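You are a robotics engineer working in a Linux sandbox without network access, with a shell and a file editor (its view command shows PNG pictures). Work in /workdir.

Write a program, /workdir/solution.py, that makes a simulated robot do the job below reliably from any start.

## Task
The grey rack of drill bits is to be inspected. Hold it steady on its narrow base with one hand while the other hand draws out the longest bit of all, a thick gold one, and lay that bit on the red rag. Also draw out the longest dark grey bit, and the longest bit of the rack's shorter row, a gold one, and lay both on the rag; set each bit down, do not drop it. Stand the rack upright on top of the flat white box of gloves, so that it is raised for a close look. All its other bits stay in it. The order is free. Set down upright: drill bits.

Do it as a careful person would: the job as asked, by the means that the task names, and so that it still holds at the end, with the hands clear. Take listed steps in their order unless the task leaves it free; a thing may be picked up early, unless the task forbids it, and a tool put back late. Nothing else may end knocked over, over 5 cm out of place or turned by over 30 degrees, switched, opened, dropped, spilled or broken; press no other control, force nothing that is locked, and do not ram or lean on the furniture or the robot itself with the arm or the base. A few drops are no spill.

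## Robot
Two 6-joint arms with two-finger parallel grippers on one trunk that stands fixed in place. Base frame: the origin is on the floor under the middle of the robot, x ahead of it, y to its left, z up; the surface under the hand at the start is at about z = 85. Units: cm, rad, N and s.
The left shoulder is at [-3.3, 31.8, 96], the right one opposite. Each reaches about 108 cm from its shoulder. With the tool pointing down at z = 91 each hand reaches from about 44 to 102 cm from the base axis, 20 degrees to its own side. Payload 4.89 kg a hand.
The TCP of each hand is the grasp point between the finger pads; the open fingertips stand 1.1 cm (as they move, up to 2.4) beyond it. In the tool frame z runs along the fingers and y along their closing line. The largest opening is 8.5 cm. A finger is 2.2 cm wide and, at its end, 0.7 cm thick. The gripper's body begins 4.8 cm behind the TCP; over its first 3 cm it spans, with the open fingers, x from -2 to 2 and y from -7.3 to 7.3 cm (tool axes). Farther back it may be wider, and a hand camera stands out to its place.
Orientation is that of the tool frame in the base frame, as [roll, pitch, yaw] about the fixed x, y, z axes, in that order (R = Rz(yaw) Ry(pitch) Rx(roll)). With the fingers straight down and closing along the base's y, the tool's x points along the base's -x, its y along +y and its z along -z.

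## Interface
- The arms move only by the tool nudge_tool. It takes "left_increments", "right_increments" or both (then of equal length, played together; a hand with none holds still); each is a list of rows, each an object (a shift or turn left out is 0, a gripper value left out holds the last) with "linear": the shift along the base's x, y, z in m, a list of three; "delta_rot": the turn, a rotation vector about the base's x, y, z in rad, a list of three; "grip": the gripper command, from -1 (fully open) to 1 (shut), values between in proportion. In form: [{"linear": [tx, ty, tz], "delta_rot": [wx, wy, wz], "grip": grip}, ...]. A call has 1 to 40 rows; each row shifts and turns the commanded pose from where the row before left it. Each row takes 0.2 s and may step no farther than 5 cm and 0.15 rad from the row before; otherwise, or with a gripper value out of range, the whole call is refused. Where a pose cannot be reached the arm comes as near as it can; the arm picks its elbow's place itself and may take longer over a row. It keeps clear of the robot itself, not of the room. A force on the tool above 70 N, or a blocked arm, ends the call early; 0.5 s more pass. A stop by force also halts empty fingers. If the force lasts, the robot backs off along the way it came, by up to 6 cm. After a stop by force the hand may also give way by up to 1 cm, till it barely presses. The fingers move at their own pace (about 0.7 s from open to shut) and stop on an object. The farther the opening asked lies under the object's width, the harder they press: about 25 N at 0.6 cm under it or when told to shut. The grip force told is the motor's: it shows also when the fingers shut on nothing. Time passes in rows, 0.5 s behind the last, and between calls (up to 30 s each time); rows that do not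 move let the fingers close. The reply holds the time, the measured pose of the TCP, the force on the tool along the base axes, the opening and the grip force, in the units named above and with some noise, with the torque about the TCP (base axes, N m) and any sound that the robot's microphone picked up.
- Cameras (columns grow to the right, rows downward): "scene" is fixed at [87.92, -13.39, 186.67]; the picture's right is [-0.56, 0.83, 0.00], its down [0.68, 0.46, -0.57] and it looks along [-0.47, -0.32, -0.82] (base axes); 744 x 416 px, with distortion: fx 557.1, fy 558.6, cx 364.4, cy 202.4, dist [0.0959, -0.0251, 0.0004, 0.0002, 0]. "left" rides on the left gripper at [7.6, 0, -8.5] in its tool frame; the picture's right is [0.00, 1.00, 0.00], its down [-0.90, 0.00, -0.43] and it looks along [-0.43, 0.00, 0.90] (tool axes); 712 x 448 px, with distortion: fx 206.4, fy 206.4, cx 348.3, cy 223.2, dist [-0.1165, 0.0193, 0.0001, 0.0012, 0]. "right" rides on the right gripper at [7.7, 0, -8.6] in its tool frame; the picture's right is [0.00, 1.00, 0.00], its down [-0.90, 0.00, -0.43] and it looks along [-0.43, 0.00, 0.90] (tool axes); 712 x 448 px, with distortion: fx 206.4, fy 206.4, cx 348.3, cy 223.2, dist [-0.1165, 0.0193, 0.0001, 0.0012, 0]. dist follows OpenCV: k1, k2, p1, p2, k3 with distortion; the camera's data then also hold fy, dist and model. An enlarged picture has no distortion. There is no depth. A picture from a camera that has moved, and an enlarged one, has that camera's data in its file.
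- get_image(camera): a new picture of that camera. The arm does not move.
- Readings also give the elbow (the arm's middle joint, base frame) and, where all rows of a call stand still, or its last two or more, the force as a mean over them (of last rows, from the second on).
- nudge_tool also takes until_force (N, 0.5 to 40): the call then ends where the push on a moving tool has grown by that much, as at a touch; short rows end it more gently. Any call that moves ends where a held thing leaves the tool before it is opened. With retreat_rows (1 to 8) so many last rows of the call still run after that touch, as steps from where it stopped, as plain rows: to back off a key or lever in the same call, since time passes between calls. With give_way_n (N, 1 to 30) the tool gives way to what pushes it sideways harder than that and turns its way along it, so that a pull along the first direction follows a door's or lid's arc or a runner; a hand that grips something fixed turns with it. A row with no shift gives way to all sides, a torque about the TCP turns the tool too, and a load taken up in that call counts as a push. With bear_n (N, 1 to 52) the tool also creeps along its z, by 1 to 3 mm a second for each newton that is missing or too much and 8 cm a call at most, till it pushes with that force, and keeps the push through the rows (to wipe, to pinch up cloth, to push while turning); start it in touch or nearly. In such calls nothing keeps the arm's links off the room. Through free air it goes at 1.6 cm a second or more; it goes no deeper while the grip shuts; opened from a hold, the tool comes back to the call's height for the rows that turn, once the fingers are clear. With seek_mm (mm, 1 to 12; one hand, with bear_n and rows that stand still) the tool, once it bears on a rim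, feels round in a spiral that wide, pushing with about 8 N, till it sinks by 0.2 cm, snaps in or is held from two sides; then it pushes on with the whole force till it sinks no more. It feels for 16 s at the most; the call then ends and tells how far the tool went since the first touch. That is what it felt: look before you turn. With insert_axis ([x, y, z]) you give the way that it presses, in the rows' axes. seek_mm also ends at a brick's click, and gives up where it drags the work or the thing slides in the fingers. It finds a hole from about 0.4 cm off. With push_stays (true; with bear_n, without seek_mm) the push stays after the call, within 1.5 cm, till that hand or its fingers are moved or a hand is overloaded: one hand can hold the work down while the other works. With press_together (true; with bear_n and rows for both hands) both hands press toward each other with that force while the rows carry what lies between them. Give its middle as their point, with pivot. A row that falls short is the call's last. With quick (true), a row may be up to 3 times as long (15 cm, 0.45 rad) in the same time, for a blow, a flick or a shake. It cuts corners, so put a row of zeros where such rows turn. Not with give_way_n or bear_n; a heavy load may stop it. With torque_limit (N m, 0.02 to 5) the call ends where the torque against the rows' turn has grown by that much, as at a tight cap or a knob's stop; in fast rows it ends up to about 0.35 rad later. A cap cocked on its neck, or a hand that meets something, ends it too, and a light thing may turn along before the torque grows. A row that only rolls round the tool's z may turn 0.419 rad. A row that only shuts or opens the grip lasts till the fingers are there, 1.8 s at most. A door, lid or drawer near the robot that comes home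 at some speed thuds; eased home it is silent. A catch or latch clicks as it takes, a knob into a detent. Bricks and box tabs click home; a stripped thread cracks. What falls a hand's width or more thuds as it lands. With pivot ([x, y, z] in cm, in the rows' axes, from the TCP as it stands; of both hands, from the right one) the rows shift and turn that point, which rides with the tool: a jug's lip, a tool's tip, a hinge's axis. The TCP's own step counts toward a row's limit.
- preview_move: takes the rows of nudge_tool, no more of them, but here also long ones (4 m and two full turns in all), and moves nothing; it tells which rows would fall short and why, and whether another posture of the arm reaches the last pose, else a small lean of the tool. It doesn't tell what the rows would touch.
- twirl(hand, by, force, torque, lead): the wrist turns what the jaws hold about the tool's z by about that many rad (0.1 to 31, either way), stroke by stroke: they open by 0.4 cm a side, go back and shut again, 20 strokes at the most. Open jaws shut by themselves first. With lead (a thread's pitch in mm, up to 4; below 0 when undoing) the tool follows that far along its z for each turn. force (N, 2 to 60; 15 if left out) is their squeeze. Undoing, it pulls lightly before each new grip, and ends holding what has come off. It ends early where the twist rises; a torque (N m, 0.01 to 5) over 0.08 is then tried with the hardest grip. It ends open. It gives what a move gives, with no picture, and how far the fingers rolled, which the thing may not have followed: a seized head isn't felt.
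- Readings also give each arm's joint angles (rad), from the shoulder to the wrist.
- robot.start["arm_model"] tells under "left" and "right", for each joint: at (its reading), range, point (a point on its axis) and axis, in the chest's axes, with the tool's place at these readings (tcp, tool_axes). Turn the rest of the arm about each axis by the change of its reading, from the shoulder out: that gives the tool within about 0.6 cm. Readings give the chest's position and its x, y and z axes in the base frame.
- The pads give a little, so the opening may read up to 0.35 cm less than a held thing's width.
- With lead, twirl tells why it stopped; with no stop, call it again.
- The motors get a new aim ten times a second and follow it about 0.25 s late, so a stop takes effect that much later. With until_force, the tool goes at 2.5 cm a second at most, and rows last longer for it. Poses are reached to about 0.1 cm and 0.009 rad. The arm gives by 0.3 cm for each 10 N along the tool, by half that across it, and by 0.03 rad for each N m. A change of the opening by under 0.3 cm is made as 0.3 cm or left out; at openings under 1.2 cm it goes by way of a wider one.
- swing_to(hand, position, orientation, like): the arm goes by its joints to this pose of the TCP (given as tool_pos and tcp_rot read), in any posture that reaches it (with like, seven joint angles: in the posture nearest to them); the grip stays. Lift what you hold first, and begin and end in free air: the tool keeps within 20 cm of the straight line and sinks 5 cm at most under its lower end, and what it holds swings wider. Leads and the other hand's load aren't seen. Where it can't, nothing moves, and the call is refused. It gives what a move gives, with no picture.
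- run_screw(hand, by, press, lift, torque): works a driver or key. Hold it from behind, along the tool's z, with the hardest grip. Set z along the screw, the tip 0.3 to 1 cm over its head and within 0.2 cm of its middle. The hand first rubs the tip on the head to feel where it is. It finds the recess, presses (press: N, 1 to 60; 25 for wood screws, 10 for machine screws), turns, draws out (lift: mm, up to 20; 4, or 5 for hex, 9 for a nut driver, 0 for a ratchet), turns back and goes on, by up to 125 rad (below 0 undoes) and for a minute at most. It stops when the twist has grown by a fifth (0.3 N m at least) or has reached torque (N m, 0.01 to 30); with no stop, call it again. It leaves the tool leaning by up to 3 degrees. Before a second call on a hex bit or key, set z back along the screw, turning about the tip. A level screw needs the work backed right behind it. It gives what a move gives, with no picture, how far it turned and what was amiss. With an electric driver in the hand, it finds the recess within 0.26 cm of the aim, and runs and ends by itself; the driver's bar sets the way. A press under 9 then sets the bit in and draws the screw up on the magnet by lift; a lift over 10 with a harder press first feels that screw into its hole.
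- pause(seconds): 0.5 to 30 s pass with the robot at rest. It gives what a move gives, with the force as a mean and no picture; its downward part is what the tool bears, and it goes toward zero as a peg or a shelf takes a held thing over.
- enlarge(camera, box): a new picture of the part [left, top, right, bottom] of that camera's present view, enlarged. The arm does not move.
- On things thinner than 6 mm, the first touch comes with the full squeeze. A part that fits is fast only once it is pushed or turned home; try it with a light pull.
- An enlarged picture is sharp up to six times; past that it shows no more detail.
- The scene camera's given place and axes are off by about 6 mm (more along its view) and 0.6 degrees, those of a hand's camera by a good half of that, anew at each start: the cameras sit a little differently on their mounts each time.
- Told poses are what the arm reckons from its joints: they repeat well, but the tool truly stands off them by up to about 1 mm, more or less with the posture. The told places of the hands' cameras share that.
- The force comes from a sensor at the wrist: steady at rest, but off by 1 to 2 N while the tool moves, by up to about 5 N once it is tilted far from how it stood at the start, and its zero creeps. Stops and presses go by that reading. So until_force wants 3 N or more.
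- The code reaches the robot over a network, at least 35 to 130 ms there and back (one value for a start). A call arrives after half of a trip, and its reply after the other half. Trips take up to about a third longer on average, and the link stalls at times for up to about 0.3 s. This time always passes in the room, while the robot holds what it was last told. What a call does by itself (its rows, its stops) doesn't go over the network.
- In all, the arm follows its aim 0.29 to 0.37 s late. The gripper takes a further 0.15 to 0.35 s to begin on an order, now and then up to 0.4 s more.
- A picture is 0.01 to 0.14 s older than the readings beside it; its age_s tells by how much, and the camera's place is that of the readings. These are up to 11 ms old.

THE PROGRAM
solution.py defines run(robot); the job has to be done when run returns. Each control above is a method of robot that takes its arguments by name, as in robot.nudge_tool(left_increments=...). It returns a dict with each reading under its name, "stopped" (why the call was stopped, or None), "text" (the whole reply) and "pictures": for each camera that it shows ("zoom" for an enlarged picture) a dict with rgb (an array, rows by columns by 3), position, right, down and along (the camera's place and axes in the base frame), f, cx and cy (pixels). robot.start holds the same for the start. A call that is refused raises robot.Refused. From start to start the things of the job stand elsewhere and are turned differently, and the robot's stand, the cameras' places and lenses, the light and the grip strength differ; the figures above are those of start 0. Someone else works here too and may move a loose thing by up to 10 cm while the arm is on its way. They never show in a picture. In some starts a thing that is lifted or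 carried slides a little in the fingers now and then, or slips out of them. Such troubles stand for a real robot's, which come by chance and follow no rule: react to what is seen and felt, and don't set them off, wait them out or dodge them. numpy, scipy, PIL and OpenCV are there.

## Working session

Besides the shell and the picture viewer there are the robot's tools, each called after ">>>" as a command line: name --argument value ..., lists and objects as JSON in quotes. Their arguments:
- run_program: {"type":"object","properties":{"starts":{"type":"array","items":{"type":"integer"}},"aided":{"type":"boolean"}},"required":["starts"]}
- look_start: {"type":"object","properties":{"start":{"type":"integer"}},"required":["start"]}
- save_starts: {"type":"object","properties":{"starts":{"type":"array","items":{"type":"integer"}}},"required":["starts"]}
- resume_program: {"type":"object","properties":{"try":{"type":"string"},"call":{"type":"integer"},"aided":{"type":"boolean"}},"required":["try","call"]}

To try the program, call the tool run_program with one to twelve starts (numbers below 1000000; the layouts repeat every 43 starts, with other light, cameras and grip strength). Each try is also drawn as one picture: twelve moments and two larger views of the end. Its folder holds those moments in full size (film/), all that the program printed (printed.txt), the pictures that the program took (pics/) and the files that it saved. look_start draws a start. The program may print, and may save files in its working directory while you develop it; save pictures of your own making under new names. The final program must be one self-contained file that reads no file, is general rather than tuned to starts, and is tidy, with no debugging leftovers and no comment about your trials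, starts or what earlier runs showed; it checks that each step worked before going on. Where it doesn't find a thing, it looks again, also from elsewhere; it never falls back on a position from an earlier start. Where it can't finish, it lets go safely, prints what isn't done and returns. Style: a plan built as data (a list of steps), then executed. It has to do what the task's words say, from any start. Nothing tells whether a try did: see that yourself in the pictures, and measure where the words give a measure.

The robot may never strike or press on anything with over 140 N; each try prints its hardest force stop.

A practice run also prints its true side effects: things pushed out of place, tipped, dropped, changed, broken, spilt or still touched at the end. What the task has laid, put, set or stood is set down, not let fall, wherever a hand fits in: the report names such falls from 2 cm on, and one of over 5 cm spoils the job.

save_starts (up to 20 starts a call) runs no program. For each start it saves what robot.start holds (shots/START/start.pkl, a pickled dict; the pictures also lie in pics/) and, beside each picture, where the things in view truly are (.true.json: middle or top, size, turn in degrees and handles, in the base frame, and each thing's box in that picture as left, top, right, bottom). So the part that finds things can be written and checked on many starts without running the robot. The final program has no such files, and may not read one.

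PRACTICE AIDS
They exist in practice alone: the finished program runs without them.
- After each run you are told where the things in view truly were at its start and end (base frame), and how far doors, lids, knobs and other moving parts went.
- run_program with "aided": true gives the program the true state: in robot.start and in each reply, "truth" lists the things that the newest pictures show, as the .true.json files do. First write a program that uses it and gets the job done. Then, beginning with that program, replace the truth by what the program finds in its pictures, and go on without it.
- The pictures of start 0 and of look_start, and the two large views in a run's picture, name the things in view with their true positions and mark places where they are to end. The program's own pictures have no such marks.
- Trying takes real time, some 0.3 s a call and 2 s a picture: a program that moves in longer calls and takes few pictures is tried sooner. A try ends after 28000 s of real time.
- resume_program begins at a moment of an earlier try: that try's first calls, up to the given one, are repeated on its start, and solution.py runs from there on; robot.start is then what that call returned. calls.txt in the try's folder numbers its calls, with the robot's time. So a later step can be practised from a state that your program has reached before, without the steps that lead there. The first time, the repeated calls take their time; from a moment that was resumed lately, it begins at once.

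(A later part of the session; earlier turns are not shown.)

```bash
cd /workdir/dev && cat p2_see.py
```

```text
# ---------------------------------------------------------------- seeing

class Mounts:
    """How the two hand cameras truly sit (a shift and a turn each), as learnt from what they have seen."""

    def __init__(self):
        self.values = np.zeros(12)
        self.doubt = np.diag(np.tile([0.35, 0.35, 0.45, 0.006, 0.006, 0.006], 2) ** 2)

    def learn(self, fit):
        self.values = fit.mounts
        self.doubt = fit.doubt + np.diag(np.tile([0.03, 0.03, 0.03, 0.001, 0.001, 0.001], 2) ** 2)


class Shot:
    """A picture from a hand's camera, with the hand's pose at the time."""

    def __init__(self, picture, hand, position, axes, opening, mounts):
        self.picture, self.position, self.axes, self.opening, self.mounts = picture, position, axes, opening, mounts
        self.share = slice(0, 6) if hand == HOLDER else slice(6, 12)
        self.origin = np.array(picture["position"])
        self.frame = np.column_stack([picture["right"], picture["down"], picture["along"]])
        self.rgb = cv2.GaussianBlur(picture["rgb"].astype(np.float32), (0, 0), 0.8)
        red, green, blue = np.log(cv2.GaussianBlur(self.rgb, (0, 0), 0.8) + 2).transpose(2, 0, 1)
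        self.tone = np.dstack([red - green, blue - green, green])
        self.free = self.beside_fingers()

    def pixels(self, points, mounts=None):
        mount = (self.mounts.values if mounts is None else mounts)[self.share]
        local = ((points - self.origin) @ self.frame - mount[:3]) @ Rotation.from_rotvec(mount[3:]).as_matrix()
        depth = np.maximum(local[..., 2], 0.3)
        x, y = np.clip(local[..., 0] / depth, -9, 9), np.clip(local[..., 1] / depth, -9, 9)
        k1, k2, p1, p2, k3 = self.picture.get("dist", np.zeros(5))
        r = x * x + y * y
        gain = 1 + r * (k1 + r * (k2 + r * k3))
        u = x * gain + 2 * p1 * x * y + p2 * (r + 2 * x * x)
        v = y * gain + 2 * p2 * x * y + p1 * (r + 2 * y * y)
        f = self.picture["f"]
        return np.stack([self.picture["cx"] + f * u, self.picture["cy"] + self.picture.get("fy", f) * v], -1)

    def directions(self, points, tangents):
        """The points' pixels, and the way that each tangent runs in the picture."""
        pixels = self.pixels(points)
        along = self.pixels(points + 0.05 * tangents) - pixels
        return pixels, along / (np.linalg.norm(along, axis=-1, keepdims=True) + 1e-9)

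    def beside_fingers(self):
        """The part of the picture that the hand's own fingers leave free."""
        mask = np.ones(self.rgb.shape[:2], np.uint8)
        angles = np.linspace(0, 2 * np.pi, 12, endpoint=False)
        for *centre, radius in hand_spheres(self.opening):
            if centre[2] > -8.5:
                ray = centre - CAMERA_PLACE
                u = np.cross(ray, [0, 1, 0])
                v = np.cross(ray, u)
                ring = np.outer(np.cos(angles), u / np.linalg.norm(u)) + np.outer(np.sin(angles), v / np.linalg.norm(v))
                outline = self.pixels(self.position + (centre + (radius + 0.35) * ring) @ self.axes.T)
                cv2.fillConvexPoly(mask, cv2.convexHull(np.clip(outline, -5000, 5000).astype(np.int32)), 0)
        return cv2.erode(mask, np.ones((7, 7)), borderValue=0).astype(np.float32)

    def sees(self, points):
        return lookup(self.free, self.pixels(points)) > 0.9

    def hide(self, points):
        """Leaves out the part of the picture that a thing with these corners covers."""
        outline = np.clip(self.pixels(points), -5000, 5000).astype(np.int32)
        cv2.fillConvexPoly(self.free, cv2.convexHull(outline), 0)

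    def colours(self):
        """How much each pixel looks like each material, judged against the bench's wood."""
        ground = grid(WORK_AREA, 1.0, BENCH).reshape(-1, 3)
        tones = lookup(self.tone, self.pixels(ground[self.sees(ground)]))
        brown = tones[(tones[:, 0] - tones[:, 1] > 0.25) & (tones[:, 1] < -0.08) & (tones[:, 0] < 0.42)]
        wood = np.median(brown, 0) if len(brown) > 50 else WOOD_TONE
        red, blue, light = (self.tone - wood).transpose(2, 0, 1).astype(np.float32)
        plain = ramp(red, -0.08, -0.15) * ramp(red, -0.38, -0.3)
        return {"wood": ramp(np.hypot(red, blue), 0.2, 0.12) * ramp(light, 0.9, 0.7),
                "teal": ramp(red, -0.3, -0.38) * ramp(blue, 0.45, 0.35),
                "grey": plain * ramp(light, 1.5, 1.25), "white": plain * ramp(light, 1.1, 1.4),
                "red": ramp(red, 0.18, 0.28) * ramp(light, 0.0, 0.25)}

    def edge_field(self, blur):
        """The edges' directions as doubled angles, strong edges counting alike."""
        image = self.rgb / (self.rgb.mean(-1, keepdims=True) + 25)
        image = np.dstack([2 * (image - image.mean(-1, keepdims=True)), np.log(self.rgb.mean(-1) + 25)])
        dy, dx = np.gradient(image, axis=(0, 1))
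        xx, yy, xy = (dx * dx).sum(-1), (dy * dy).sum(-1), (dx * dy).sum(-1)
        field = np.dstack([yy - xx, -2 * xy]) / (xx + yy + 0.05 ** 2)[..., None]
        return cv2.GaussianBlur(field * self.free[..., None], (0, 0), blur)


def ramp(values, zero, one):
    return np.clip((values - zero) / (one - zero), 0, 1)


def grid(area, step, z):
    """Level points over the area (least x, greatest x, least y, greatest y); rows run along y."""
    x, y = np.meshgrid(np.arange(area[0], area[1] + step / 2, step), np.arange(area[2], area[3] + step / 2, step), indexing="ij")
    return np.dstack([x, y, np.full(x.shape, z)])


def lookup(image, pixels):
    """The image's values at the pixels; zero outside it."""
    flat = pixels.reshape(-1, 2).astype(np.float32)
    padded = np.resize(flat, (len(flat) // 1024 + 1, 1024, 2))
    values = cv2.remap(image, padded, None, cv2.INTER_LINEAR)
    return values.reshape((-1,) + image.shape[2:])[:len(flat)].reshape(pixels.shape[:-1] + image.shape[2:])


class Shape:
    """Points along the edges of a few boxes, each given as (low corner, high corner); screens only hide them."""

    def __init__(self, boxes, screens=(), spacing=0.7):
        self.solids = np.array(list(boxes) + list(screens), float)
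        points, tangents, normals, owners = [], [], [], []
        for index, (low, high) in enumerate(self.solids[:len(boxes)]):
            for axis, sa, sb in product(range(3), (-1, 1), (-1, 1)):
                along, a, b = np.roll(np.eye(3), -axis, 0)
                length = high[axis] - low[axis]
                count = max(int(length / spacing), 1)
                middle = (low + high) / 2 + (sa * a + sb * b) * (high - low) / 2
                for share in (np.arange(count) + 0.5) / count - 0.5:
                    points.append(middle + share * 0.9 * length * along)
                    tangents.append(along)
                    normals.append([sa * a, sb * b])
                    owners.append(index)
        self.points, self.tangents = np.array(points), np.array(tangents)
        self.normals, self.owners = np.array(normals), np.array(owners)

    def visible(self, eye):
        """Which edge points an eye, given in the shape's frame, can see."""
        rays = eye - self.points
        facing = np.einsum("nij,nj->ni", self.normals, rays).max(1) > 0
        bounds = (self.solids[:, :, None] - self.points) / np.where(np.abs(rays) < 1e-6, 1e-6, rays)
        enter, leave = bounds.min(1).max(-1), bounds.max(1).min(-1)
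        hidden = (leave > np.maximum(enter, 0.003)) & (np.arange(len(self.solids))[:, None] != self.owners)
        return facing & ~hidden.any(0)


Model = namedtuple("Model", "name size period colour skin shape")
RACK = Model("rack", RACK_SIZE, 360, "grey",
             [(x, y, z) for x in (-5.8, -2, 2, 5.8) for y, z in ((3.35, 16.5), (3.6, 11), (3.6, 5.5), (3.3, 1), (-2.7, 1), (-2.7, 6))],
             Shape([((-6.72, 2.52, 0.0), (6.72, 4.07, 16.4)), ((-6.6, -3.95, 0.0), (6.6, 3.8, 4.55)),
                    ((-6.28, -3.66, 3.0), (6.28, -1.55, 7.6)), ((-6.28, -1.44, 3.0), (6.28, 0.5, 8.4))],
                   [((-5.6, -1.0, 8.5), (0.9, 0.0, 16.9)), ((0.9, -0.9, 8.5), (5.7, -0.1, 15.5)),
                    ((-5.6, -3.05, 8.0), (0.4, -2.35, 13.6)), ((0.4, -2.95, 8.0), (5.9, -2.45, 12.3))]))
BOX = Model("glove box", BOX_SIZE, 180, "white", [(x, y, 6.6) for x in (-9.5, -6, -2, 2, 6, 9.5) for y in (-5, -2.5, 2.5, 5)],
            Shape([((-10.7, -6.05, 0.0), (10.7, 6.05, 6.6))], spacing=1.0))
RAG = Model("rag", RAG_SIZE, 90, "red", [(x, y, 0.2) for x in (-7, -3.5, 0, 3.5, 7) for y in (-7, -3.5, 0, 3.5, 7)],
            Shape([((-8.35, -8.35, 0.15), (8.35, 8.35, 0.2))], spacing=1.0))


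def find_edges(shot, points, tangents, reach, mounts):
    """The picture's edge nearest to each model point, within reach cm: its pixel, its normal and its strength."""
    pixels, along = shot.pixels(points, mounts), shot.directions(points, tangents)[1]
    normals = along[:, ::-1] * [1, -1]
    radius = np.maximum(reach * shot.picture["f"] / np.linalg.norm(points - shot.origin, axis=1), 2.0)
    offsets = np.arange(-np.ceil(radius.max(initial=2)) - 2, np.ceil(radius.max(initial=2)) + 3)
    band = (pixels[:, None, None] + offsets[:, None, None] * normals[:, None, None]
            + np.arange(-3, 4, 1.5)[:, None] * along[:, None, None])
    profile = lookup(shot.rgb, band).mean(2)
    change = profile[:, 2:] - profile[:, :-2]
    tint = change - change.mean(-1, keepdims=True)
    slope = np.sqrt(change.mean(-1) ** 2 + 4 * (tint ** 2).sum(-1))
    inner, places = slope[:, 1:-1], offsets[2:-2]
    peaks = (inner >= slope[:, :-2]) & (inner > slope[:, 2:]) & (np.abs(places) <= radius[:, None] + 0.5)
    best = np.argmax(peaks * np.sqrt(inner) * np.exp(-0.5 * (places / radius[:, None]) ** 2), 1)
    rows = np.arange(len(points))
    before, peak, after = slope[rows, best], slope[rows, best + 1], slope[rows, best + 2]
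    place = places[best] + 0.5 * (before - after) / np.minimum(before - 2 * peak + after, -1e-6)
    contrast = peaks[rows, best] * peak / (profile[rows, best + 2].mean(-1) + 25)
    return pixels + np.clip(place, -99, 99)[:, None] * normals, normals, ramp(contrast, 0.04, 0.14)


def soften(miss):
    """A residual that stops growing for stray edges."""
    return np.sign(miss) * np.sqrt(2 * np.log1p(miss ** 2 / 2))


Fit = namedtuple("Fit", "thing support mounts doubt")


def adjust(shots, model, thing, spread=(9.0, 9.0, 90.0)):
    """Fits the thing to the pictures' edges; spread is how far it may be off along its x and y and in its turn."""
    mounts, shape = shots[0].mounts, model.shape
    prior = values = np.r_[0.0, 0.0, 0.0, mounts.values]
    sureness = np.linalg.inv(np.linalg.cholesky(mounts.doubt))

    def placed(v):
        return Thing(*thing.world([v[0], v[1], 0.0]), thing.yaw + v[2], thing.size)

    def misses(v, match):
        shot, points, found, normals, _ = match
        offsets = shot.pixels(placed(v).world(points), v[3:]) - found
        return (offsets * normals).sum(1) / max(shot.picture["f"] * 0.06 / np.linalg.norm(thing.foot - shot.origin), 0.8)

    def residuals(v):
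        edges = [soften(misses(v, match)) * match[-1] * 0.3 for match in matches]
        return np.concatenate(edges + [v[:3] / spread, sureness @ (v[3:] - prior[3:])])

    for reach in (0.9, 0.6, 0.35, 0.2):
        now, matches = placed(values), []
        for shot in shots:
            keep = shape.visible(now.local(shot.origin)) & shot.sees(now.world(shape.points))
            points, tangents = shape.points[keep], shape.tangents[keep] @ turn_z(now.yaw).T
            matches.append((shot, points, *find_edges(shot, now.world(points), tangents, reach, values[3:])))
        fit = least_squares(residuals, values, x_scale=[1, 1, 5] + 2 * [1, 1, 1, 0.03, 0.03, 0.03], max_nfev=8)
        values = fit.x
    support = [((np.abs(misses(values, match)) < 1.5) * match[-1]).sum() / max(len(match[1]), 25) for match in matches]
    return Fit(placed(values), np.array(support), values[3:], np.linalg.inv(fit.jac.T @ fit.jac)[3:, 3:])


def colour_share(shots, images, points):
    """The mean of the images over the last axis of points, as far as the pictures show them."""
    total = seen = 0.0
    for shot, image in zip(shots, images):
        values = lookup(np.dstack([image * shot.free, shot.free]), shot.pixels(points)).mean(-2)
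        total, seen = total + values[..., 0], seen + values[..., 1]
    return total / np.maximum(seen, 0.7)


def find_strip(shots):
    """The bare wooden part of the bench, as an area; None if the pictures don't show it."""
    ground = grid(SEARCH_AREA, 0.5, BENCH)
    wood = np.max([lookup(shot.colours()["wood"] * shot.free, shot.pixels(ground)) for shot in shots], 0) > 0.5
    rows = np.flatnonzero(wood.mean(1) > 0.5 * wood.mean(1).max())
    if len(rows) < 30:
        return None
    columns = np.flatnonzero(wood[rows].mean(0) > 0.4)
    return ground[rows[0], 0, 0], ground[rows[-1], 0, 0], ground[0, columns[0], 1], ground[0, columns[-1], 1]


def search(shots, model, area, z=BENCH):
    """Finds a thing anywhere in the area: roughly by colour, then by its edges. Returns it and a score up to 1."""
    own = [shot.colours()[model.colour] for shot in shots]
    feet = grid(area, 1.5, z).reshape(-1, 1, 3)
    rough = np.max([colour_share(shots, own, feet + model.skin @ turn_z(yaw).T) for yaw in range(0, model.period, 15)], 0)
    best = None, 0.0
    for _ in range(3):
        if rough.max() < max(0.35, best[1]):
            break
        centre = feet[np.argmax(rough), 0]
        rough = rough * (np.abs(feet[:, 0] - centre).max(1) > 4.6)
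        near = centre + grid((-3.5, 3.5, -3.5, 3.5), 0.7, 0).reshape(-1, 1, 3)
        fields = [shot.edge_field(0.38 * shot.picture["f"] / np.linalg.norm(centre - shot.origin)) for shot in shots]
        guesses = []
        for yaw in range(0, model.period, 5):
            guess, turn, edges = Thing(*centre, yaw, model.size), turn_z(yaw).T, 0.0
            for shot, field in zip(shots, fields):
                keep = np.flatnonzero(model.shape.visible(guess.local(shot.origin)))[::2]
                pixels, along = shot.directions(near + model.shape.points[keep] @ turn, model.shape.tangents[keep] @ turn)
                doubled = np.stack([along[..., 0] ** 2 - along[..., 1] ** 2, 2 * along[..., 0] * along[..., 1]], -1)
                edges = edges + (lookup(field, pixels) * doubled).sum(-1).mean(-1)
            scores = edges * colour_share(shots, own, near + model.skin @ turn)
            guesses.append((scores.max(), Thing(*near[np.argmax(scores), 0], yaw, model.size)))
        for _, guess in sorted(guesses, key=lambda pair: -pair[0])[:4]:
            fit = adjust(shots, model, guess)
            score = fit.support.mean() * colour_share(shots, own, fit.thing.world(model.skin))
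            best = max(best, (fit.thing, score), key=lambda pair: pair[1])
    return best
```

```bash
cd /workdir/dev && cat p3_motion.py
```

```text
# ---------------------------------------------------------------- moving

class Rig:
    """The two arms: their latest readings, straight moves, and moves round obstacles."""

    def __init__(self, robot):
        self.robot = robot
        self.reading = robot.start
        self.arms = {hand: Arm(robot.start, hand) for hand in (HOLDER, DRAWER)}
        self.load = {HOLDER: None, DRAWER: None}

    def position(self, hand):
        return np.array(self.reading[hand + "_tool_pos"])

    def axes(self, hand):
        return Rotation.from_euler("xyz", self.reading[hand + "_tcp_rot"]).as_matrix()

    def opening(self, hand):
        return self.reading[hand + "_grip_width"]

    def pose(self, hand):
        axes, angles = self.axes(hand), self.reading[hand + "_joint angles"]
        rough = 180 + np.degrees(angles[0] - angles[6]) * self.arms[hand].mirror[1]
        azimuth = rough + wrap(np.degrees(np.arctan2(axes[0, 1], -axes[1, 1])) - rough)
        return np.r_[self.position(hand), azimuth, 90 + np.degrees(np.arctan2(-axes[2, 0], -axes[2, 2]))]

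    def force(self, hand):
        self.reading = self.robot.pause(seconds=0.6)
        return np.array(self.reading[hand + "_force"])

    def send(self, hand, rows, **options):
        """Plays the rows; returns why they were cut short, if they were."""
        for first in range(0, len(rows), 40):
            self.reading = self.robot.nudge_tool(**{hand + "_increments": rows[first:first + 40]}, **options)
            if self.reading["stopped"]:
                return self.reading["stopped"]
        return None

    def rows_along(self, hand, waypoints, step, turn):
        """Rows along straight lines through the waypoints, each starting and ending gently."""
        poses = self.pose(hand)[None]
        for goal in waypoints:
            change = goal - poses[-1]
            span = max(np.linalg.norm(change[:3]) / step, np.linalg.norm(change[3:]) / turn)
            count = int(np.ceil(span)) + 2 if span > 1 else 1
            pace = np.minimum(np.minimum(np.arange(1, count + 1), np.arange(count, 0, -1)), 3.0)
            poses = np.vstack([poses, poses[-1] + np.outer(np.cumsum(pace) / pace.sum(), change)])
        axes = np.concatenate([[self.axes(hand)], tool_axes(poses[1:])])
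        turns = Rotation.from_matrix(axes[1:] @ axes[:-1].transpose(0, 2, 1)).as_rotvec()
        shifts = np.diff(poses[:, :3], axis=0) / 100
        return [{"linear": shift.tolist(), "delta_rot": twist.tolist()} for shift, twist in zip(shifts, turns)]

    def move(self, hand, goal, step=4.0, turn=7.0):
        stopped = self.send(hand, self.rows_along(hand, [goal], step, turn) + [{"linear": [0, 0, 0]}])
        if stopped:
            raise Trouble(f"the {hand} hand was stopped: {stopped}")
        miss = self.pose(hand) - goal
        if np.linalg.norm(miss[:3]) > 1.0 or np.abs(miss[3:]).max() > 4:
            raise Trouble(f"the {hand} hand fell short of its aim")

    def feel(self, hand, waypoints, force, step=0.4):
        """Goes through the waypoints till something pushes back; returns why it stopped, if it did."""
        return self.send(hand, self.rows_along(hand, waypoints, step, 7.0), until_force=force)

    def grip(self, hand, opening):
        self.send(hand, [{"grip": float(np.clip(1 - 2 * opening / FULL_OPENING, -1, 1))}])

    def spheres(self, hand, pose=None, opening=None):
        pose = self.pose(hand) if pose is None else pose
        return self.arms[hand].body(pose[None], self.opening(hand) if opening is None else opening)[1:]

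    def clearance(self, hand, poses, things):
        other = self.spheres(DRAWER if hand == HOLDER else HOLDER)
        return self.arms[hand].clearance(poses, self.opening(hand), things, other, self.load[hand])

    def route(self, hand, goal, things):
        """The simplest way to the goal that keeps clear of everything, or None."""
        start = self.pose(hand)
        if self.clearance(hand, goal[None], things).min() < 0.2:
            return None
        wanted = np.minimum(self.clearance(hand, np.array([start, goal]), things) - 0.3, 2.0)
        ways = [[start, goal]]
        for height in BENCH + np.array([0.0, 12.0, 20.0, 26.0, 32.0, 38.0]):
            a, b = raised(start, max(height - start[2], 0)), raised(goal, max(height - goal[2], 0))
            ways += [[start, a, b, goal], [start, a, np.r_[a[:3], b[3:]], b, goal], [start, a, np.r_[b[:3], a[3:]], b, goal],
                     [start, a, np.r_[a[:4], 90.0], np.r_[b[:4], 90.0], b, goal]]
        spare = []
        for way in ways:
            gaps = self.clearance(hand, sample(way), things)
            if (gaps >= wanted).all():
                return way
            spare.append(gaps[gaps < wanted].min())
        return ways[int(np.argmax(spare))] if max(spare) > 0.5 else None

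    def travel(self, hand, goal, things, step=4.0, turn=7.0):
        way = self.route(hand, goal, things)
        if way is None:
            raise Trouble(f"no clear way for the {hand} hand")
        for previous, waypoint in zip(way, way[1:]):
            if np.abs(waypoint - previous).max() > 0.02:
                self.move(hand, waypoint, step, turn)
```

```bash
cd /workdir/dev && cat p4_job.py && cat dev_tail.py && cat build.sh
```

```text
# ---------------------------------------------------------------- the job

SURVEY_SPOTS = ({DRAWER: (46, -5), HOLDER: (46, -55)}, {DRAWER: (50, -15), HOLDER: (50, -75)},
                {DRAWER: (52, 10), HOLDER: (44, -40)})
REST = {DRAWER: np.array([42.0, 35.0, 122.0, 180.0, 90.0]), HOLDER: np.array([45.0, -55.0, 124.0, 180.0, 90.0])}
LOOSE, SET_DOWN, CLAMPED = (9.0, 9.0, 90.0), (1.0, 0.2, 1.0), (1.0, 0.08, 0.4)


class Job:
    """What is known of the scene, and the steps that change it."""

    def __init__(self, robot):
        self.robot, self.rig, self.mounts = robot, Rig(robot), Mounts()
        self.strip = self.rack = self.box = self.rag = None
        self.views, self.fit, self.expected = [], None, None
        self.held = {HOLDER: None, DRAWER: None}
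        self.way_out = {}
        self.lay_azimuth = None
        self.drawn = []

    # -------- looking

    def shoot(self, hand):
        picture = self.robot.get_image(camera=hand)["pictures"][hand]
        return Shot(picture, hand, self.rig.position(hand), self.rig.axes(hand), self.rig.opening(hand), self.mounts)

    def look(self, hand, poses):
        """Takes a picture from the first of these poses that the hand can get to."""
        self.go(hand, next((pose for pose in poses if self.rig.route(hand, pose, self.obstacles())), poses[0]))
        return self.shoot(hand)

    def find(self, model, shots, z=BENCH):
        thing, score = search(shots, model, self.strip + np.array([2, -2, 2, -2]), z)
        if score < 0.42:
            raise Trouble(f"the {model.name} is not to be seen")
        return thing

    def survey(self):
        """Finds the things from above with the free hands, from other places if need be."""
        for spots in SURVEY_SPOTS:
            try:
                shots = [self.look(hand, [view_pose(np.r_[spot, BENCH], 180, 90, 45)])
                         for hand, spot in spots.items() if hand == DRAWER or not self.held[hand]]
                self.strip = self.strip or find_strip(shots)
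                if not self.strip:
                    raise Trouble("the bench is not to be seen")
                self.note_rag(self.find(RAG, shots))
                if not self.held[HOLDER]:
                    self.box = self.find(BOX, shots)
                    self.note_rack(self.find(RACK, shots, self.rack.z if self.rack else BENCH), LOOSE, shots)
                return
            except Trouble as trouble:
                last = trouble
        raise last

    def note_rag(self, rag):
        """The rag is square: its turn is kept as near as can be to the one known."""
        known = self.rag.yaw if self.rag else 0.0
        self.rag = replace(rag, yaw=known + wrap(rag.yaw - known, 90))

    def note_rack(self, rack, spread, views=()):
        """The rack has a new place: earlier pictures of it now only tell how the cameras sit."""
        if self.fit:
            self.mounts.learn(self.fit)
        self.rack, self.expected, self.views, self.fit = rack, (rack, spread), list(views), None

    def confirm_rack(self, shot):
        """Sharpens the rack's place with one more picture, which has to bear it out."""
        fit = adjust(self.views + [shot], RACK, *self.expected)
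        if fit.support[-1] < 0.42 or np.linalg.norm(fit.thing.foot - self.rack.foot) > 1.5:
            raise Trouble("the rack is not where it was")
        self.rack, self.fit, self.views = fit.thing, fit, self.views[-3:] + [shot]

    def inspect_rack(self, hand, azimuths):
        middle = self.rack.world([0, 0, 9])
        for azimuth, slope in product(azimuths, (55, 70, 40)):
            pose = view_pose(middle, azimuth % 360, slope, 25)
            if self.rig.route(hand, pose, self.obstacles()):
                return self.confirm_rack(self.look(hand, [pose]))

    # -------- room to work

    def clutter(self):
        """Everything that lies behind the bare strip of the bench."""
        return Thing(self.strip[1] + 30, 0, BENCH, 0, (60, 300, 6))

    def obstacles(self):
        carried = self.held[HOLDER] == "lid"
        things = [self.box, self.strip and self.clutter(), not carried and self.rack,
                  carried and self.drawn and replace(self.rag, size=(15.0, 15.0, 1.3))]
        return [thing for thing in things if thing]

    def go(self, hand, pose, **pace):
        """Travels to the pose; the drawing hand, if idle, makes way."""
        if hand == HOLDER and not self.rig.route(hand, pose, self.obstacles()):
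            self.rig.travel(DRAWER, REST[DRAWER], self.obstacles())
        self.rig.travel(hand, pose, self.obstacles(), **pace)

    def on_strip(self, thing, margin):
        points = thing.outline(margin)[:, :2]
        return (points > self.strip[::2]).all() and (points < self.strip[1::2]).all()

    def best_lay(self, spot):
        """The room for laying the bits while the rack is held on that spot, and the best azimuth for it."""
        holder, options = self.rig.spheres(HOLDER, base_pose(spot), RACK_SIZE[1]), []
        for turn in (225, 270, 240, 210, 180, 300, 135, 90):
            poses = np.array([raised(lay_pose(self.rag, bit, self.rag.yaw + turn), by) for bit in BITS for by in (1, 5)])
            room = self.rig.arms[DRAWER].clearance(poses, 2.0, [spot, self.box, self.clutter()], holder).min()
            options.append((min(room, 3.0), turn))
            if room >= 3.0:
                break
        return max(options, key=lambda option: option[0])

    def room_at(self, spot):
        """The least clearance that the job has with the rack on that spot."""
        room = min(spot.gap(self.rag) + 1.5, spot.gap(self.box))
        if room < 2.1 or not self.on_strip(spot, 1.0):
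            return -99.0
        things, arms = [self.box, self.clutter()], self.rig.arms
        holding = sample(base_way(spot) + [backed(base_pose(spot), STAND_OFF)])
        drawing = np.array([backed(raised(bit_pose(spot, bit), up), back)
                            for bit in BITS for up in (0, HOLE_DEPTH + 1) for back in (0, STAND_OFF)])
        room = min(room, arms[HOLDER].clearance(holding, FULL_OPENING, things).min())
        if room > 0:
            holder = self.rig.spheres(HOLDER, base_pose(spot), RACK_SIZE[1])
            room = min(room, arms[DRAWER].clearance(drawing, 2.0, things, holder).min(), self.best_lay(spot)[0])
        return room

    def best_spot(self):
        """A place for the rack that both hands reach well, near the rag and not far from where it is."""
        middle = np.array([np.mean(self.strip[:2]), self.rag.y - 21, BENCH])
        spots = [Thing(*middle + [dx, dy, 0], yaw, RACK_SIZE)
                 for dx, dy, yaw in product(range(-8, 9, 2), range(-24, 50), range(-100, -20, 10))]
        costs = [0.05 * np.linalg.norm(spot.foot - middle) + 0.01 * abs(spot.yaw + 55)
                 + 0.01 * np.linalg.norm(spot.foot - self.rack.foot) for spot in spots]
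        best, worth = None, -2.0
        for index in np.argsort(costs):
            if 3.0 - costs[index] <= worth:
                break
            room = self.room_at(spots[index])
            if room > 1.0 and room - costs[index] > worth:
                best, worth = spots[index], room - costs[index]
        if best is None:
            raise Trouble("there is no room to work on the rack")
        return best

    # -------- taking hold and letting go

    def reach(self, hand, waypoints, force=4.0):
        """Slides the open fingers in from their stand-off."""
        self.way_out[hand] = self.rig.opening(hand)
        if self.rig.feel(hand, waypoints, force):
            raise Trouble(f"the {hand} hand met something on its way in")

    def pinch(self, hand, width, what):
        self.rig.grip(hand, 0.0)
        if not -0.35 < self.rig.opening(hand) - width < 0.2:
            raise Trouble(f"the {hand} hand did not get hold of the {what}")

    def leave(self, hand):
        """Opens the fingers and draws them straight back."""
        self.held[hand] = self.rig.load[hand] = None
        if hand in self.way_out:
            self.rig.grip(hand, self.way_out.pop(hand))
            self.rig.move(hand, backed(self.rig.pose(hand), STAND_OFF), step=1.5)

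    def still_holds(self, hand):
        return self.rig.opening(hand) > 0.3

    # -------- the rack

    def carried_rack(self):
        pose = self.rig.pose(HOLDER)
        yaw = pose[3] + self.grip_turn
        return Thing(*pose[:3] - turn_z(yaw) @ LID_GRIP, yaw, RACK_SIZE)

    def carry_pose(self, place):
        """The hand's pose that puts the lifted rack in that place, by the shorter turn."""
        return lid_pose(place, self.rig.pose(HOLDER)[3] + wrap(place.yaw - self.carried_rack().yaw))

    def lift_rack(self, place):
        """Takes the rack by its lid, in a posture from which it can be turned as that place needs."""
        turn = wrap(place.yaw - self.rack.yaw)
        azimuth = lid_pose(self.rack, 145 - turn / 2)[3]
        self.rig.grip(HOLDER, LID_THICK + 1.2)
        self.confirm_rack(self.look(HOLDER, [raised(lid_pose(self.rack, azimuth), STAND_OFF)]))
        pose = lid_pose(self.rack, azimuth)
        self.rig.move(HOLDER, raised(pose, 4.8))
        self.reach(HOLDER, [pose])
        empty = self.rig.force(HOLDER)[2]
        self.pinch(HOLDER, LID_THICK, "lid")
        self.held[HOLDER], self.grip_turn = "lid", self.rack.yaw - pose[3]
        self.rig.load[HOLDER] = rack_spheres(self.rack, pose)
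        self.rig.move(HOLDER, raised(pose, CARRY_HEIGHT), step=0.6)
        if empty - self.rig.force(HOLDER)[2] < RACK_WEIGHT / 2:
            raise Trouble("the rack did not come up")

    def carry_rack(self, place):
        self.go(HOLDER, raised(self.carry_pose(place), CARRY_HEIGHT), step=2.0, turn=5.0)

    def stand_rack(self, z):
        """Lowers the rack till what is under it, at height z, bears it; then lets go."""
        pose = self.rig.pose(HOLDER)
        touched = self.rig.feel(HOLDER, [np.r_[pose[:2], z + LID_GRIP[2] - 0.8, pose[3:]]], 7.0, step=0.3)
        if not (touched and self.still_holds(HOLDER) and self.carried_rack().z < z + 2.8):
            raise Trouble("the rack did not come to stand")
        self.rig.move(HOLDER, raised(self.rig.pose(HOLDER), -0.15))
        self.note_rack(replace(self.carried_rack(), z=z), SET_DOWN)
        self.leave(HOLDER)
        self.confirm_rack(self.shoot(HOLDER))

    def bring_rack(self):
        if self.held[HOLDER] != "base" and self.room_at(self.rack) < 2.5:
            spot = self.best_spot()
            if self.room_at(self.rack) < self.room_at(spot) - 0.5:
                self.inspect_rack(HOLDER, [self.rack.yaw + turn for turn in (-60, -120, -30, -150, 90)])
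                self.lift_rack(spot)
                self.carry_rack(spot)
                self.stand_rack(BENCH)

    def hold_base(self):
        if self.held[HOLDER] == "base":
            return
        self.bring_rack()
        self.rig.grip(HOLDER, FULL_OPENING)
        self.confirm_rack(self.look(HOLDER, base_way(self.rack)[:1]))
        way = base_way(self.rack)
        self.rig.move(HOLDER, backed(way[1], 5.0))
        self.reach(HOLDER, way[1:2])
        self.reach(HOLDER, way[2:], force=8.0)
        self.pinch(HOLDER, RACK_SIZE[1], "base")
        self.held[HOLDER] = "base"
        aside = self.rack.local(self.rig.position(HOLDER))[1] - self.rack.local(way[-1][:3])[1]
        self.note_rack(Thing(*self.rack.world([0, aside, 0]), self.rack.yaw, RACK_SIZE), CLAMPED)

    def release_base(self):
        if self.held[HOLDER] == "base":
            self.go(DRAWER, REST[DRAWER])
            self.leave(HOLDER)
            self.note_rack(self.rack, SET_DOWN)

    def confirm_box(self):
        """Looks past the lifted rack at the end of the box, which has to be where it was."""
        shot = self.shoot(HOLDER)
        shot.hide(self.carried_rack().corners())
        fit = adjust([shot], BOX, self.box)
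        if fit.support[0] < 0.5 or np.abs(fit.thing.outline() - self.box.outline()).max() > 1.5:
            raise Trouble("the glove box is not where it was")

    def on_box(self):
        """The rack's place on the box: in its middle, lengthwise."""
        yaw = self.rack.yaw + wrap(self.box.yaw - self.rack.yaw, 180)
        return Thing(self.box.x, self.box.y, BENCH + BOX_SIZE[2], yaw, RACK_SIZE)

    def raise_rack(self):
        """Carries the rack low up to the box, and only there lifts it over the edge."""
        self.release_base()
        self.box = self.find(BOX, [self.look(HOLDER, [view_pose(self.on_box().foot, 180, slope, 34) for slope in (90, 75, 60)])])
        place = self.on_box()
        self.lift_rack(place)
        stops = [replace(place, x=x, y=y, z=BENCH) for x, y, _ in np.linspace(self.box.foot, self.rack.foot, 60)]
        beside = next((stop for stop in stops if stop.gap(self.box) > 2.5), None)
        if beside:
            self.carry_rack(beside)
        self.rig.move(HOLDER, raised(self.rig.pose(HOLDER), BOX_SIZE[2]), step=2.0)
        self.carry_rack(place)
        self.confirm_box()
        self.stand_rack(place.z)

    # -------- the bits

    def draw(self, bit):
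        """Pulls the bit straight up out of its hole and takes it off the end of its row."""
        self.hold_base()
        if not self.views:
            self.inspect_rack(DRAWER, [self.rack.yaw + turn for turn in (135, 150, 165, 195, 180)])
        self.rig.grip(DRAWER, bit.thick + 1.0)
        self.confirm_rack(self.look(DRAWER, [backed(bit_pose(self.rack, bit), STAND_OFF)]))
        pose = bit_pose(self.rack, bit)
        self.rig.move(DRAWER, backed(pose, 3.5), step=1.5)
        self.reach(DRAWER, [pose])
        self.pinch(DRAWER, bit.thick, bit.name)
        self.drawn.append(bit)
        self.rig.move(DRAWER, raised(pose, HOLE_DEPTH + 1), step=0.7)
        self.held[DRAWER], self.rig.load[DRAWER] = bit, bit_spheres(bit)
        self.rig.move(DRAWER, backed(raised(pose, HOLE_DEPTH + 1), STAND_OFF), step=2.0)
        lowered = raised(self.rig.pose(DRAWER), -6.5)
        if self.rig.clearance(DRAWER, lowered[None], self.obstacles()).min() > 1.0:
            self.rig.move(DRAWER, lowered, step=2.5)

    def lay(self, bit):
        """Lowers the bit onto its lane of the rag, having seen that the rag is still there."""
        if self.lay_azimuth is None:
            self.lay_azimuth = self.best_lay(self.rack)[1]
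        for _ in range(3):
            known = self.rag
            pose = lay_pose(known, bit, known.yaw + self.lay_azimuth)
            self.go(DRAWER, raised(pose, 2.5), step=3.0, turn=6.0)
            self.note_rag(self.find(RAG, [self.shoot(DRAWER)]))
            if np.abs(self.rag.outline() - known.outline()).max() < 1.5:
                self.rag = known
                break
        else:
            raise Trouble("the rag does not stay in one place")
        touched = self.rig.feel(DRAWER, [raised(pose, -1.0)], 3.0, step=0.25)
        if not (touched and self.still_holds(DRAWER)):
            raise Trouble(f"the {bit.name} did not come to lie")
        self.rig.move(DRAWER, raised(self.rig.pose(DRAWER), 0.1))
        self.leave(DRAWER)
        self.shoot(DRAWER)

    def move_bit(self, bit):
        if not self.held[DRAWER]:
            self.draw(bit)
        self.lay(self.held[DRAWER])

    def check_rag(self):
        self.look(DRAWER, [view_pose(self.rag.foot, azimuth, 90, 28) for azimuth in (225, 270, 180)])

    # -------- after trouble, and at the end

    def recover(self):
        """Brings the hands to a safe state and takes a fresh look."""
        self.rig.force(HOLDER)
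        if not (self.held[DRAWER] and self.still_holds(DRAWER)):
            self.leave(DRAWER)
        if self.held[HOLDER] == "lid" and self.still_holds(HOLDER):
            if self.carried_rack().gap(self.box) < 1.0:
                self.carry_rack(self.rack)
            self.stand_rack(BENCH)
        elif self.held[HOLDER] != "base":
            self.leave(HOLDER)
        self.survey()

    def clear_hands(self):
        for hand in (DRAWER, HOLDER):
            self.leave(hand)
            self.go(hand, REST[hand])

    def give_up(self):
        try:
            self.recover()
            self.clear_hands()
        except Trouble as trouble:
            print(trouble)


Step = namedtuple("Step", "words action arguments")
PLAN = [
    Step("find the rack, the glove box and the rag", Job.survey, ()),
    Step("bring the rack within reach of both hands", Job.bring_rack, ()),
    Step("hold the rack by its base", Job.hold_base, ()),
    *[Step(f"lay the {bit.name} on the rag", Job.move_bit, (bit,)) for bit in BITS],
    Step("check the bits on the rag", Job.check_rag, ()),
    Step("stand the rack on the glove box", Job.raise_rack, ()),
    Step("take the hands clear", Job.clear_hands, ()),
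]
ATTEMPTS = 4


def perform(job, step):
    for attempt in range(ATTEMPTS):
        try:
            if attempt:
                job.recover()
            step.action(job, *step.arguments)
            return True
        except (Trouble, job.robot.Refused) as trouble:
            print(f"Trouble with '{step.words}': {trouble}")
    return False


def run(robot):
    job = Job(robot)
    for index, step in enumerate(PLAN):
        if not perform(job, step):
            job.give_up()
            print("Not done:", "; ".join(later.words for later in PLAN[index:-1]))
            return
    print("Done.")


# ======== practice logging only ========
import json as _json, sys as _sys, time as _time
np.set_printoptions(precision=2, suppress=True, linewidth=200)
_out = None; _log = []; _T = {}; _rig = []
def _say(*a):
    global _out
    _out = _out or open('log.txt', 'w')
    print(round(_rig[0].reading['t'], 1), *a, file=_out, flush=True)
def _true_rack():
    XY={'10':(-5.036,-.495),'9.5':(-3.6,-.495),'9':(-2.211,-.495),'8.7':(-.864,-.495),'8.5':(.443,-.495),'8':(1.729,-.495),'7.5':(2.969,-.495),'7.2':(4.164,-.495),'7':(5.322,-.495),'6.8':(-5.198,-2.7),'6.4':(-2.987,-2.7),'6':(-1.917,-2.7),'5.8':(-.869,-2.7),'5.5':(.125,-2.7),'5.2':(1.123,-2.7),'5':(2.073,-2.7),'4.8':(3.038,-2.7),'4.5':(3.944,-2.7),'4.2':(4.841,-2.7),'4':(5.695,-2.7)}
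    T={t['name']:t for t in (_log[-1]['truth'] or [])}
    if 'drill index' not in T: return None
    r=T['drill index'];A=[(0,0)];B=[r['centre'][:2]];r0=Thing(*r['centre'][:2],r['foot_top_z'][0],r['yaw'],RACK_SIZE)
    for n,t in T.items():
        if 'bit' in n and np.hypot(*(r0.local(t['centre'])[:2]-XY[n.split()[0]]))<.3 and t['tilt']<2:A.append(XY[n.split()[0]]);B.append(t['centre'][:2])
    A=np.c_[A,np.zeros(len(A))]
    f=least_squares(lambda v:np.r_[(Thing(v[0],v[1],0,v[2],0).world(A)[:,:2]-B).ravel()/.03,(v[2]-r['yaw'])/.3],[r0.x,r0.y,r0.yaw])
    return Thing(f.x[0],f.x[1],r0.z,f.x[2],RACK_SIZE)
def _wrap(cls, name, after):
    inner = getattr(cls, name)
    def outer(self, *a, **k):
        try: r = inner(self, *a, **k)
        except Trouble as e:
            _say('!!', name, e); after(self, None, *a, **k); raise
        after(self, r, *a, **k); return r
    setattr(cls, name, outer)
def _callers():
    f, names = _sys._getframe(1), []
    while f:
        if f.f_code.co_name in vars(Job) and f.f_code.co_name not in ('look', 'go', 'shoot'): names.append(f.f_code.co_name)
        f = f.f_back
    return names
def _shoot(self, hand):
    reply = self.robot.get_image(camera=hand); p = reply['pictures'][hand]; g = self.rig
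    _log.append(dict(tag=(_callers() + [''])[0], t=g.reading['t'], hand=hand, pos=np.array(p['position']).tolist(), tool=g.position(hand).tolist(), axes=g.axes(hand).tolist(), opening=g.opening(hand), truth=reply.get('truth')))
    _json.dump(_log, open('log.json', 'w')); _say('pic', len(_log) - 1, hand, _log[-1]['tag'])
    for t in reply.get('truth') or []:
        n = t['name']; t = dict(dict(yaw=0, tilt=0, foot_top_z=0), **t)
        if n in ('drill index', 'shop rag', 'box of nitrile gloves', '10 mm drill bit', '9.5 mm drill bit', '6.8 mm drill bit'):
            old = _T.get(n); inrack = 'bit' in n and t['tilt'] < 4 and not self.held[DRAWER]
            if not inrack and (old is None or np.abs(np.array(old['centre']) - t['centre']).max() > 0.25 or abs(old['tilt'] - t['tilt']) > 1):
                _say('    true', n, t['centre'], t['yaw'], 'tilt', t['tilt'], t['foot_top_z'])
            _T[n] = t
    return Shot(p, hand, g.position(hand), g.axes(hand), g.opening(hand), self.mounts)
Job.shoot = _shoot
def _err(self):
    t = _true_rack()
    return t and np.r_[t.local(self.rack.foot)[:2], wrap(self.rack.yaw - t.yaw)]
_adjust = adjust; _last = [None]
def adjust(*a, **k):
    _last[0] = _adjust(*a, **k); return _last[0]
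_search = search
def search(shots, model, *a, **k):
    t0 = _time.process_time(); r = _search(shots, model, *a, **k)
    _say('  search', model.name, r[0] and np.array([r[0].x, r[0].y, r[0].yaw]), round(float(r[1]), 2), 'cpu', round(_time.process_time() - t0, 1)); return r
_wrap(Job, 'confirm_rack', lambda s, r, *a: _say('  CONF', _log[-1]['tag'], _err(s), 'sup', _last[0].support, 'mount', _last[0].mounts[[0,1,2,6,7,8]]))
_wrap(Job, 'confirm_box', lambda s, r, *a: _say('  watch', np.abs(_last[0].thing.outline()-s.box.outline()).max().round(2), _last[0].support, np.array([s.box.x, s.box.y, s.box.yaw])))
_wrap(Rig, '__init__', lambda s, r, *a: _rig.append(s))
_wrap(Rig, 'send', lambda s, r, h, rows, **k: _say(' ', h[0], '/'.join(_callers()[:2]), len(rows), s.pose(h), 'F', s.reading[h + '_force'], 'T', s.reading[h + '_wrist_torque'], s.opening(h), (r or '')[:110]))
_wrap(Rig, 'force', lambda s, r, h: _say('  force', h, r, s.reading[h + '_wrist_torque'], s.opening(h)))
#!/bin/bash
cd /workdir/dev
cat p1_head.py p2_see.py p3_motion.py p4_job.py > ../solution.py
[ "$1" = dev ] && cat dev_tail.py >> ../solution.py
[ -n "$2" ] && cat $2 >> ../solution.py
python3 -m py_compile ../solution.py && wc -l ../solution.py
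```

```bash
cd /workdir && ls runs | tail -30; grep -n -E "pic|CONF|search|watch|true|!!" runs/012_start14/log.txt | cut -c1-220 | head -60
```

```text
004_start0
005_start0
006_start0
007_start0
008_start0
009_start1
009_start5
010_start1
010_start5
011_start10
011_start2
011_start3
011_start4
011_start6
011_start7
011_start8
011_start9
012_start11
012_start12
012_start13
012_start14
012_start15
012_start16
012_start17
012_start18
012_start19
012_start20
2:1.7 pic 0 left survey
3:1.7     true drill index [45.7, -39.9, 93.2] 103.0 tilt 0 [85.0, 101.5]
4:1.7     true shop rag [48.3, -19.2, 85.1] 0 tilt 0 0
5:1.7     true box of nitrile gloves [49.2, -63.9, 88.3] 90.0 tilt 0 [85.0, 91.6]
7:3.7 pic 1 right survey
8:3.7   search rag [ 47.88 -19.56   0.7 ] 0.65 cpu 1.7
9:3.7   search glove box [ 48.8  -64.17  90.43] 0.84 cpu 0.7
10:3.7   search rack [ 45.4  -40.01 102.49] 0.68 cpu 2.7
12:16.0 pic 2 right inspect_rack
13:16.0 !! confirm_rack the rack is not where it was
14:16.0   CONF inspect_rack [ 0.02  0.31 -0.39] sup [0.74 0.77 0.42] mount [ 0.01 -0.09  0.05 -0.07 -0.06  0.65]
17:18.5 pic 3 left survey
19:24.1 pic 4 right survey
20:24.1   search rag [ 47.89 -19.58   0.67] 0.65 cpu 1.7
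21:24.1   search glove box [ 48.78 -64.19  90.24] 0.71 cpu 0.7
22:24.1   search rack [ 45.4  -40.   102.42] 0.65 cpu 2.6
24:36.2 pic 5 right inspect_rack
25:36.2   CONF inspect_rack [-0.04  0.33 -0.31] sup [0.7  0.77 0.42] mount [ 0.02 -0.02 -0.08 -0.03 -0.07  0.63]
28:46.5 pic 6 right lift_rack
29:46.5   CONF lift_rack [-0.11  0.02 -0.18] sup [0.7  0.76 0.6  0.76] mount [-0.17  0.35  0.07 -0.05  0.1   0.73]
41:72.4 pic 7 right stand_rack
42:72.4     true drill index [46.2, -36.6, 93.2] -50.0 tilt 0 [85.0, 101.5]
43:72.4   CONF stand_rack [ 0.01 -0.    0.14] sup [0.86] mount [-0.18  0.34  0.1  -0.05  0.1   0.73]
48:82.0 pic 8 right hold_base
49:82.0   CONF hold_base [0.03 0.02 0.21] sup [0.86 0.73] mount [-0.18  0.34  0.13 -0.05  0.09  0.73]
55:96.7 pic 9 left inspect_rack
56:96.7   CONF inspect_rack [-0.18 -0.03  0.06] sup [0.71] mount [-0.18  0.34  0.13 -0.09 -0.09  0.99]
60:103.4 pic 10 left draw
61:103.4   CONF draw [-0.09 -0.05 -0.01] sup [0.71 0.65] mount [-0.18  0.34  0.13 -0.01 -0.04  1.01]
70:124.5 pic 11 left lay
71:124.5     true 10 mm drill bit [47.9, -19.6, 88.4] 136.0 tilt 90 [87.8, 89.1]
72:124.5   search rag [ 48.85 -19.22  89.65] 0.53 cpu 0.9
77:133.5 pic 12 left lay
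78:133.5     true 10 mm drill bit [48.0, -19.6, 85.6] 137.0 tilt 90 [84.9, 86.2]
82:140.7 pic 13 left draw
83:140.7   CONF draw [-0.07 -0.06  0.01] sup [0.71 0.64 0.68] mount [-0.18  0.34  0.13 -0.01 -0.02  1.  ]
93:164.0 pic 14 left lay
94:164.0     true 9.5 mm drill bit [50.4, -21.9, 88.4] 135.0 tilt 90 [87.8, 89.1]
95:164.0   search rag [ 49.05 -19.23  87.46] 0.54 cpu 0.9
97:166.1 pic 15 left lay
98:166.1     true 9.5 mm drill bit [51.3, -21.7, 88.3] 132.0 tilt 91 [87.6, 89.1]
99:166.1   search rag [ 48.57 -19.2    0.11] 0.57 cpu 0.9
104:175.1 pic 16 left lay
105:175.1     true 9.5 mm drill bit [51.5, -21.8, 85.6] 133.0 tilt 90 [84.9, 86.2]
110:185.6 pic 17 left draw
111:185.6   CONF draw [-0.04 -0.02 -0.49] sup [0.73 0.69 0.66 0.53] mount [-0.19  0.34  0.13 -0.01 -0.02  1.01]
119:204.9 pic 18 left lay
120:204.9     true 6.8 mm drill bit [46.7, -16.7, 88.4] -50.0 tilt 90 [88.0, 88.8]
121:204.9   search rag [ 48.69 -19.17  90.86] 0.61 cpu 0.6
126:213.4 pic 19 left lay
127:213.4     true 6.8 mm drill bit [46.7, -16.7, 85.4] -48.0 tilt 90 [85.0, 85.9]
129:215.3 pic 20 left check_rag
134:226.7 pic 21 right raise_rack
135:226.7   search glove box [ 49.39 -64.03  90.09] 0.65 cpu 1.0
138:232.6 pic 22 right lift_rack
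139:232.6   CONF lift_rack [ 0.01 -0.02 -0.46] sup [0.89] mount [-0.19  0.33  0.14 -0.01 -0.02  1.01]
149:251.4 pic 23 right confirm_box
150:251.4     true drill index [49.3, -63.9, 101.5] -90.0 tilt 1 [93.2, 109.8]
151:251.4   watch 0.28 [0.64] [ 49.39 -64.03  90.09]
156:259.5 pic 24 right stand_rack
```

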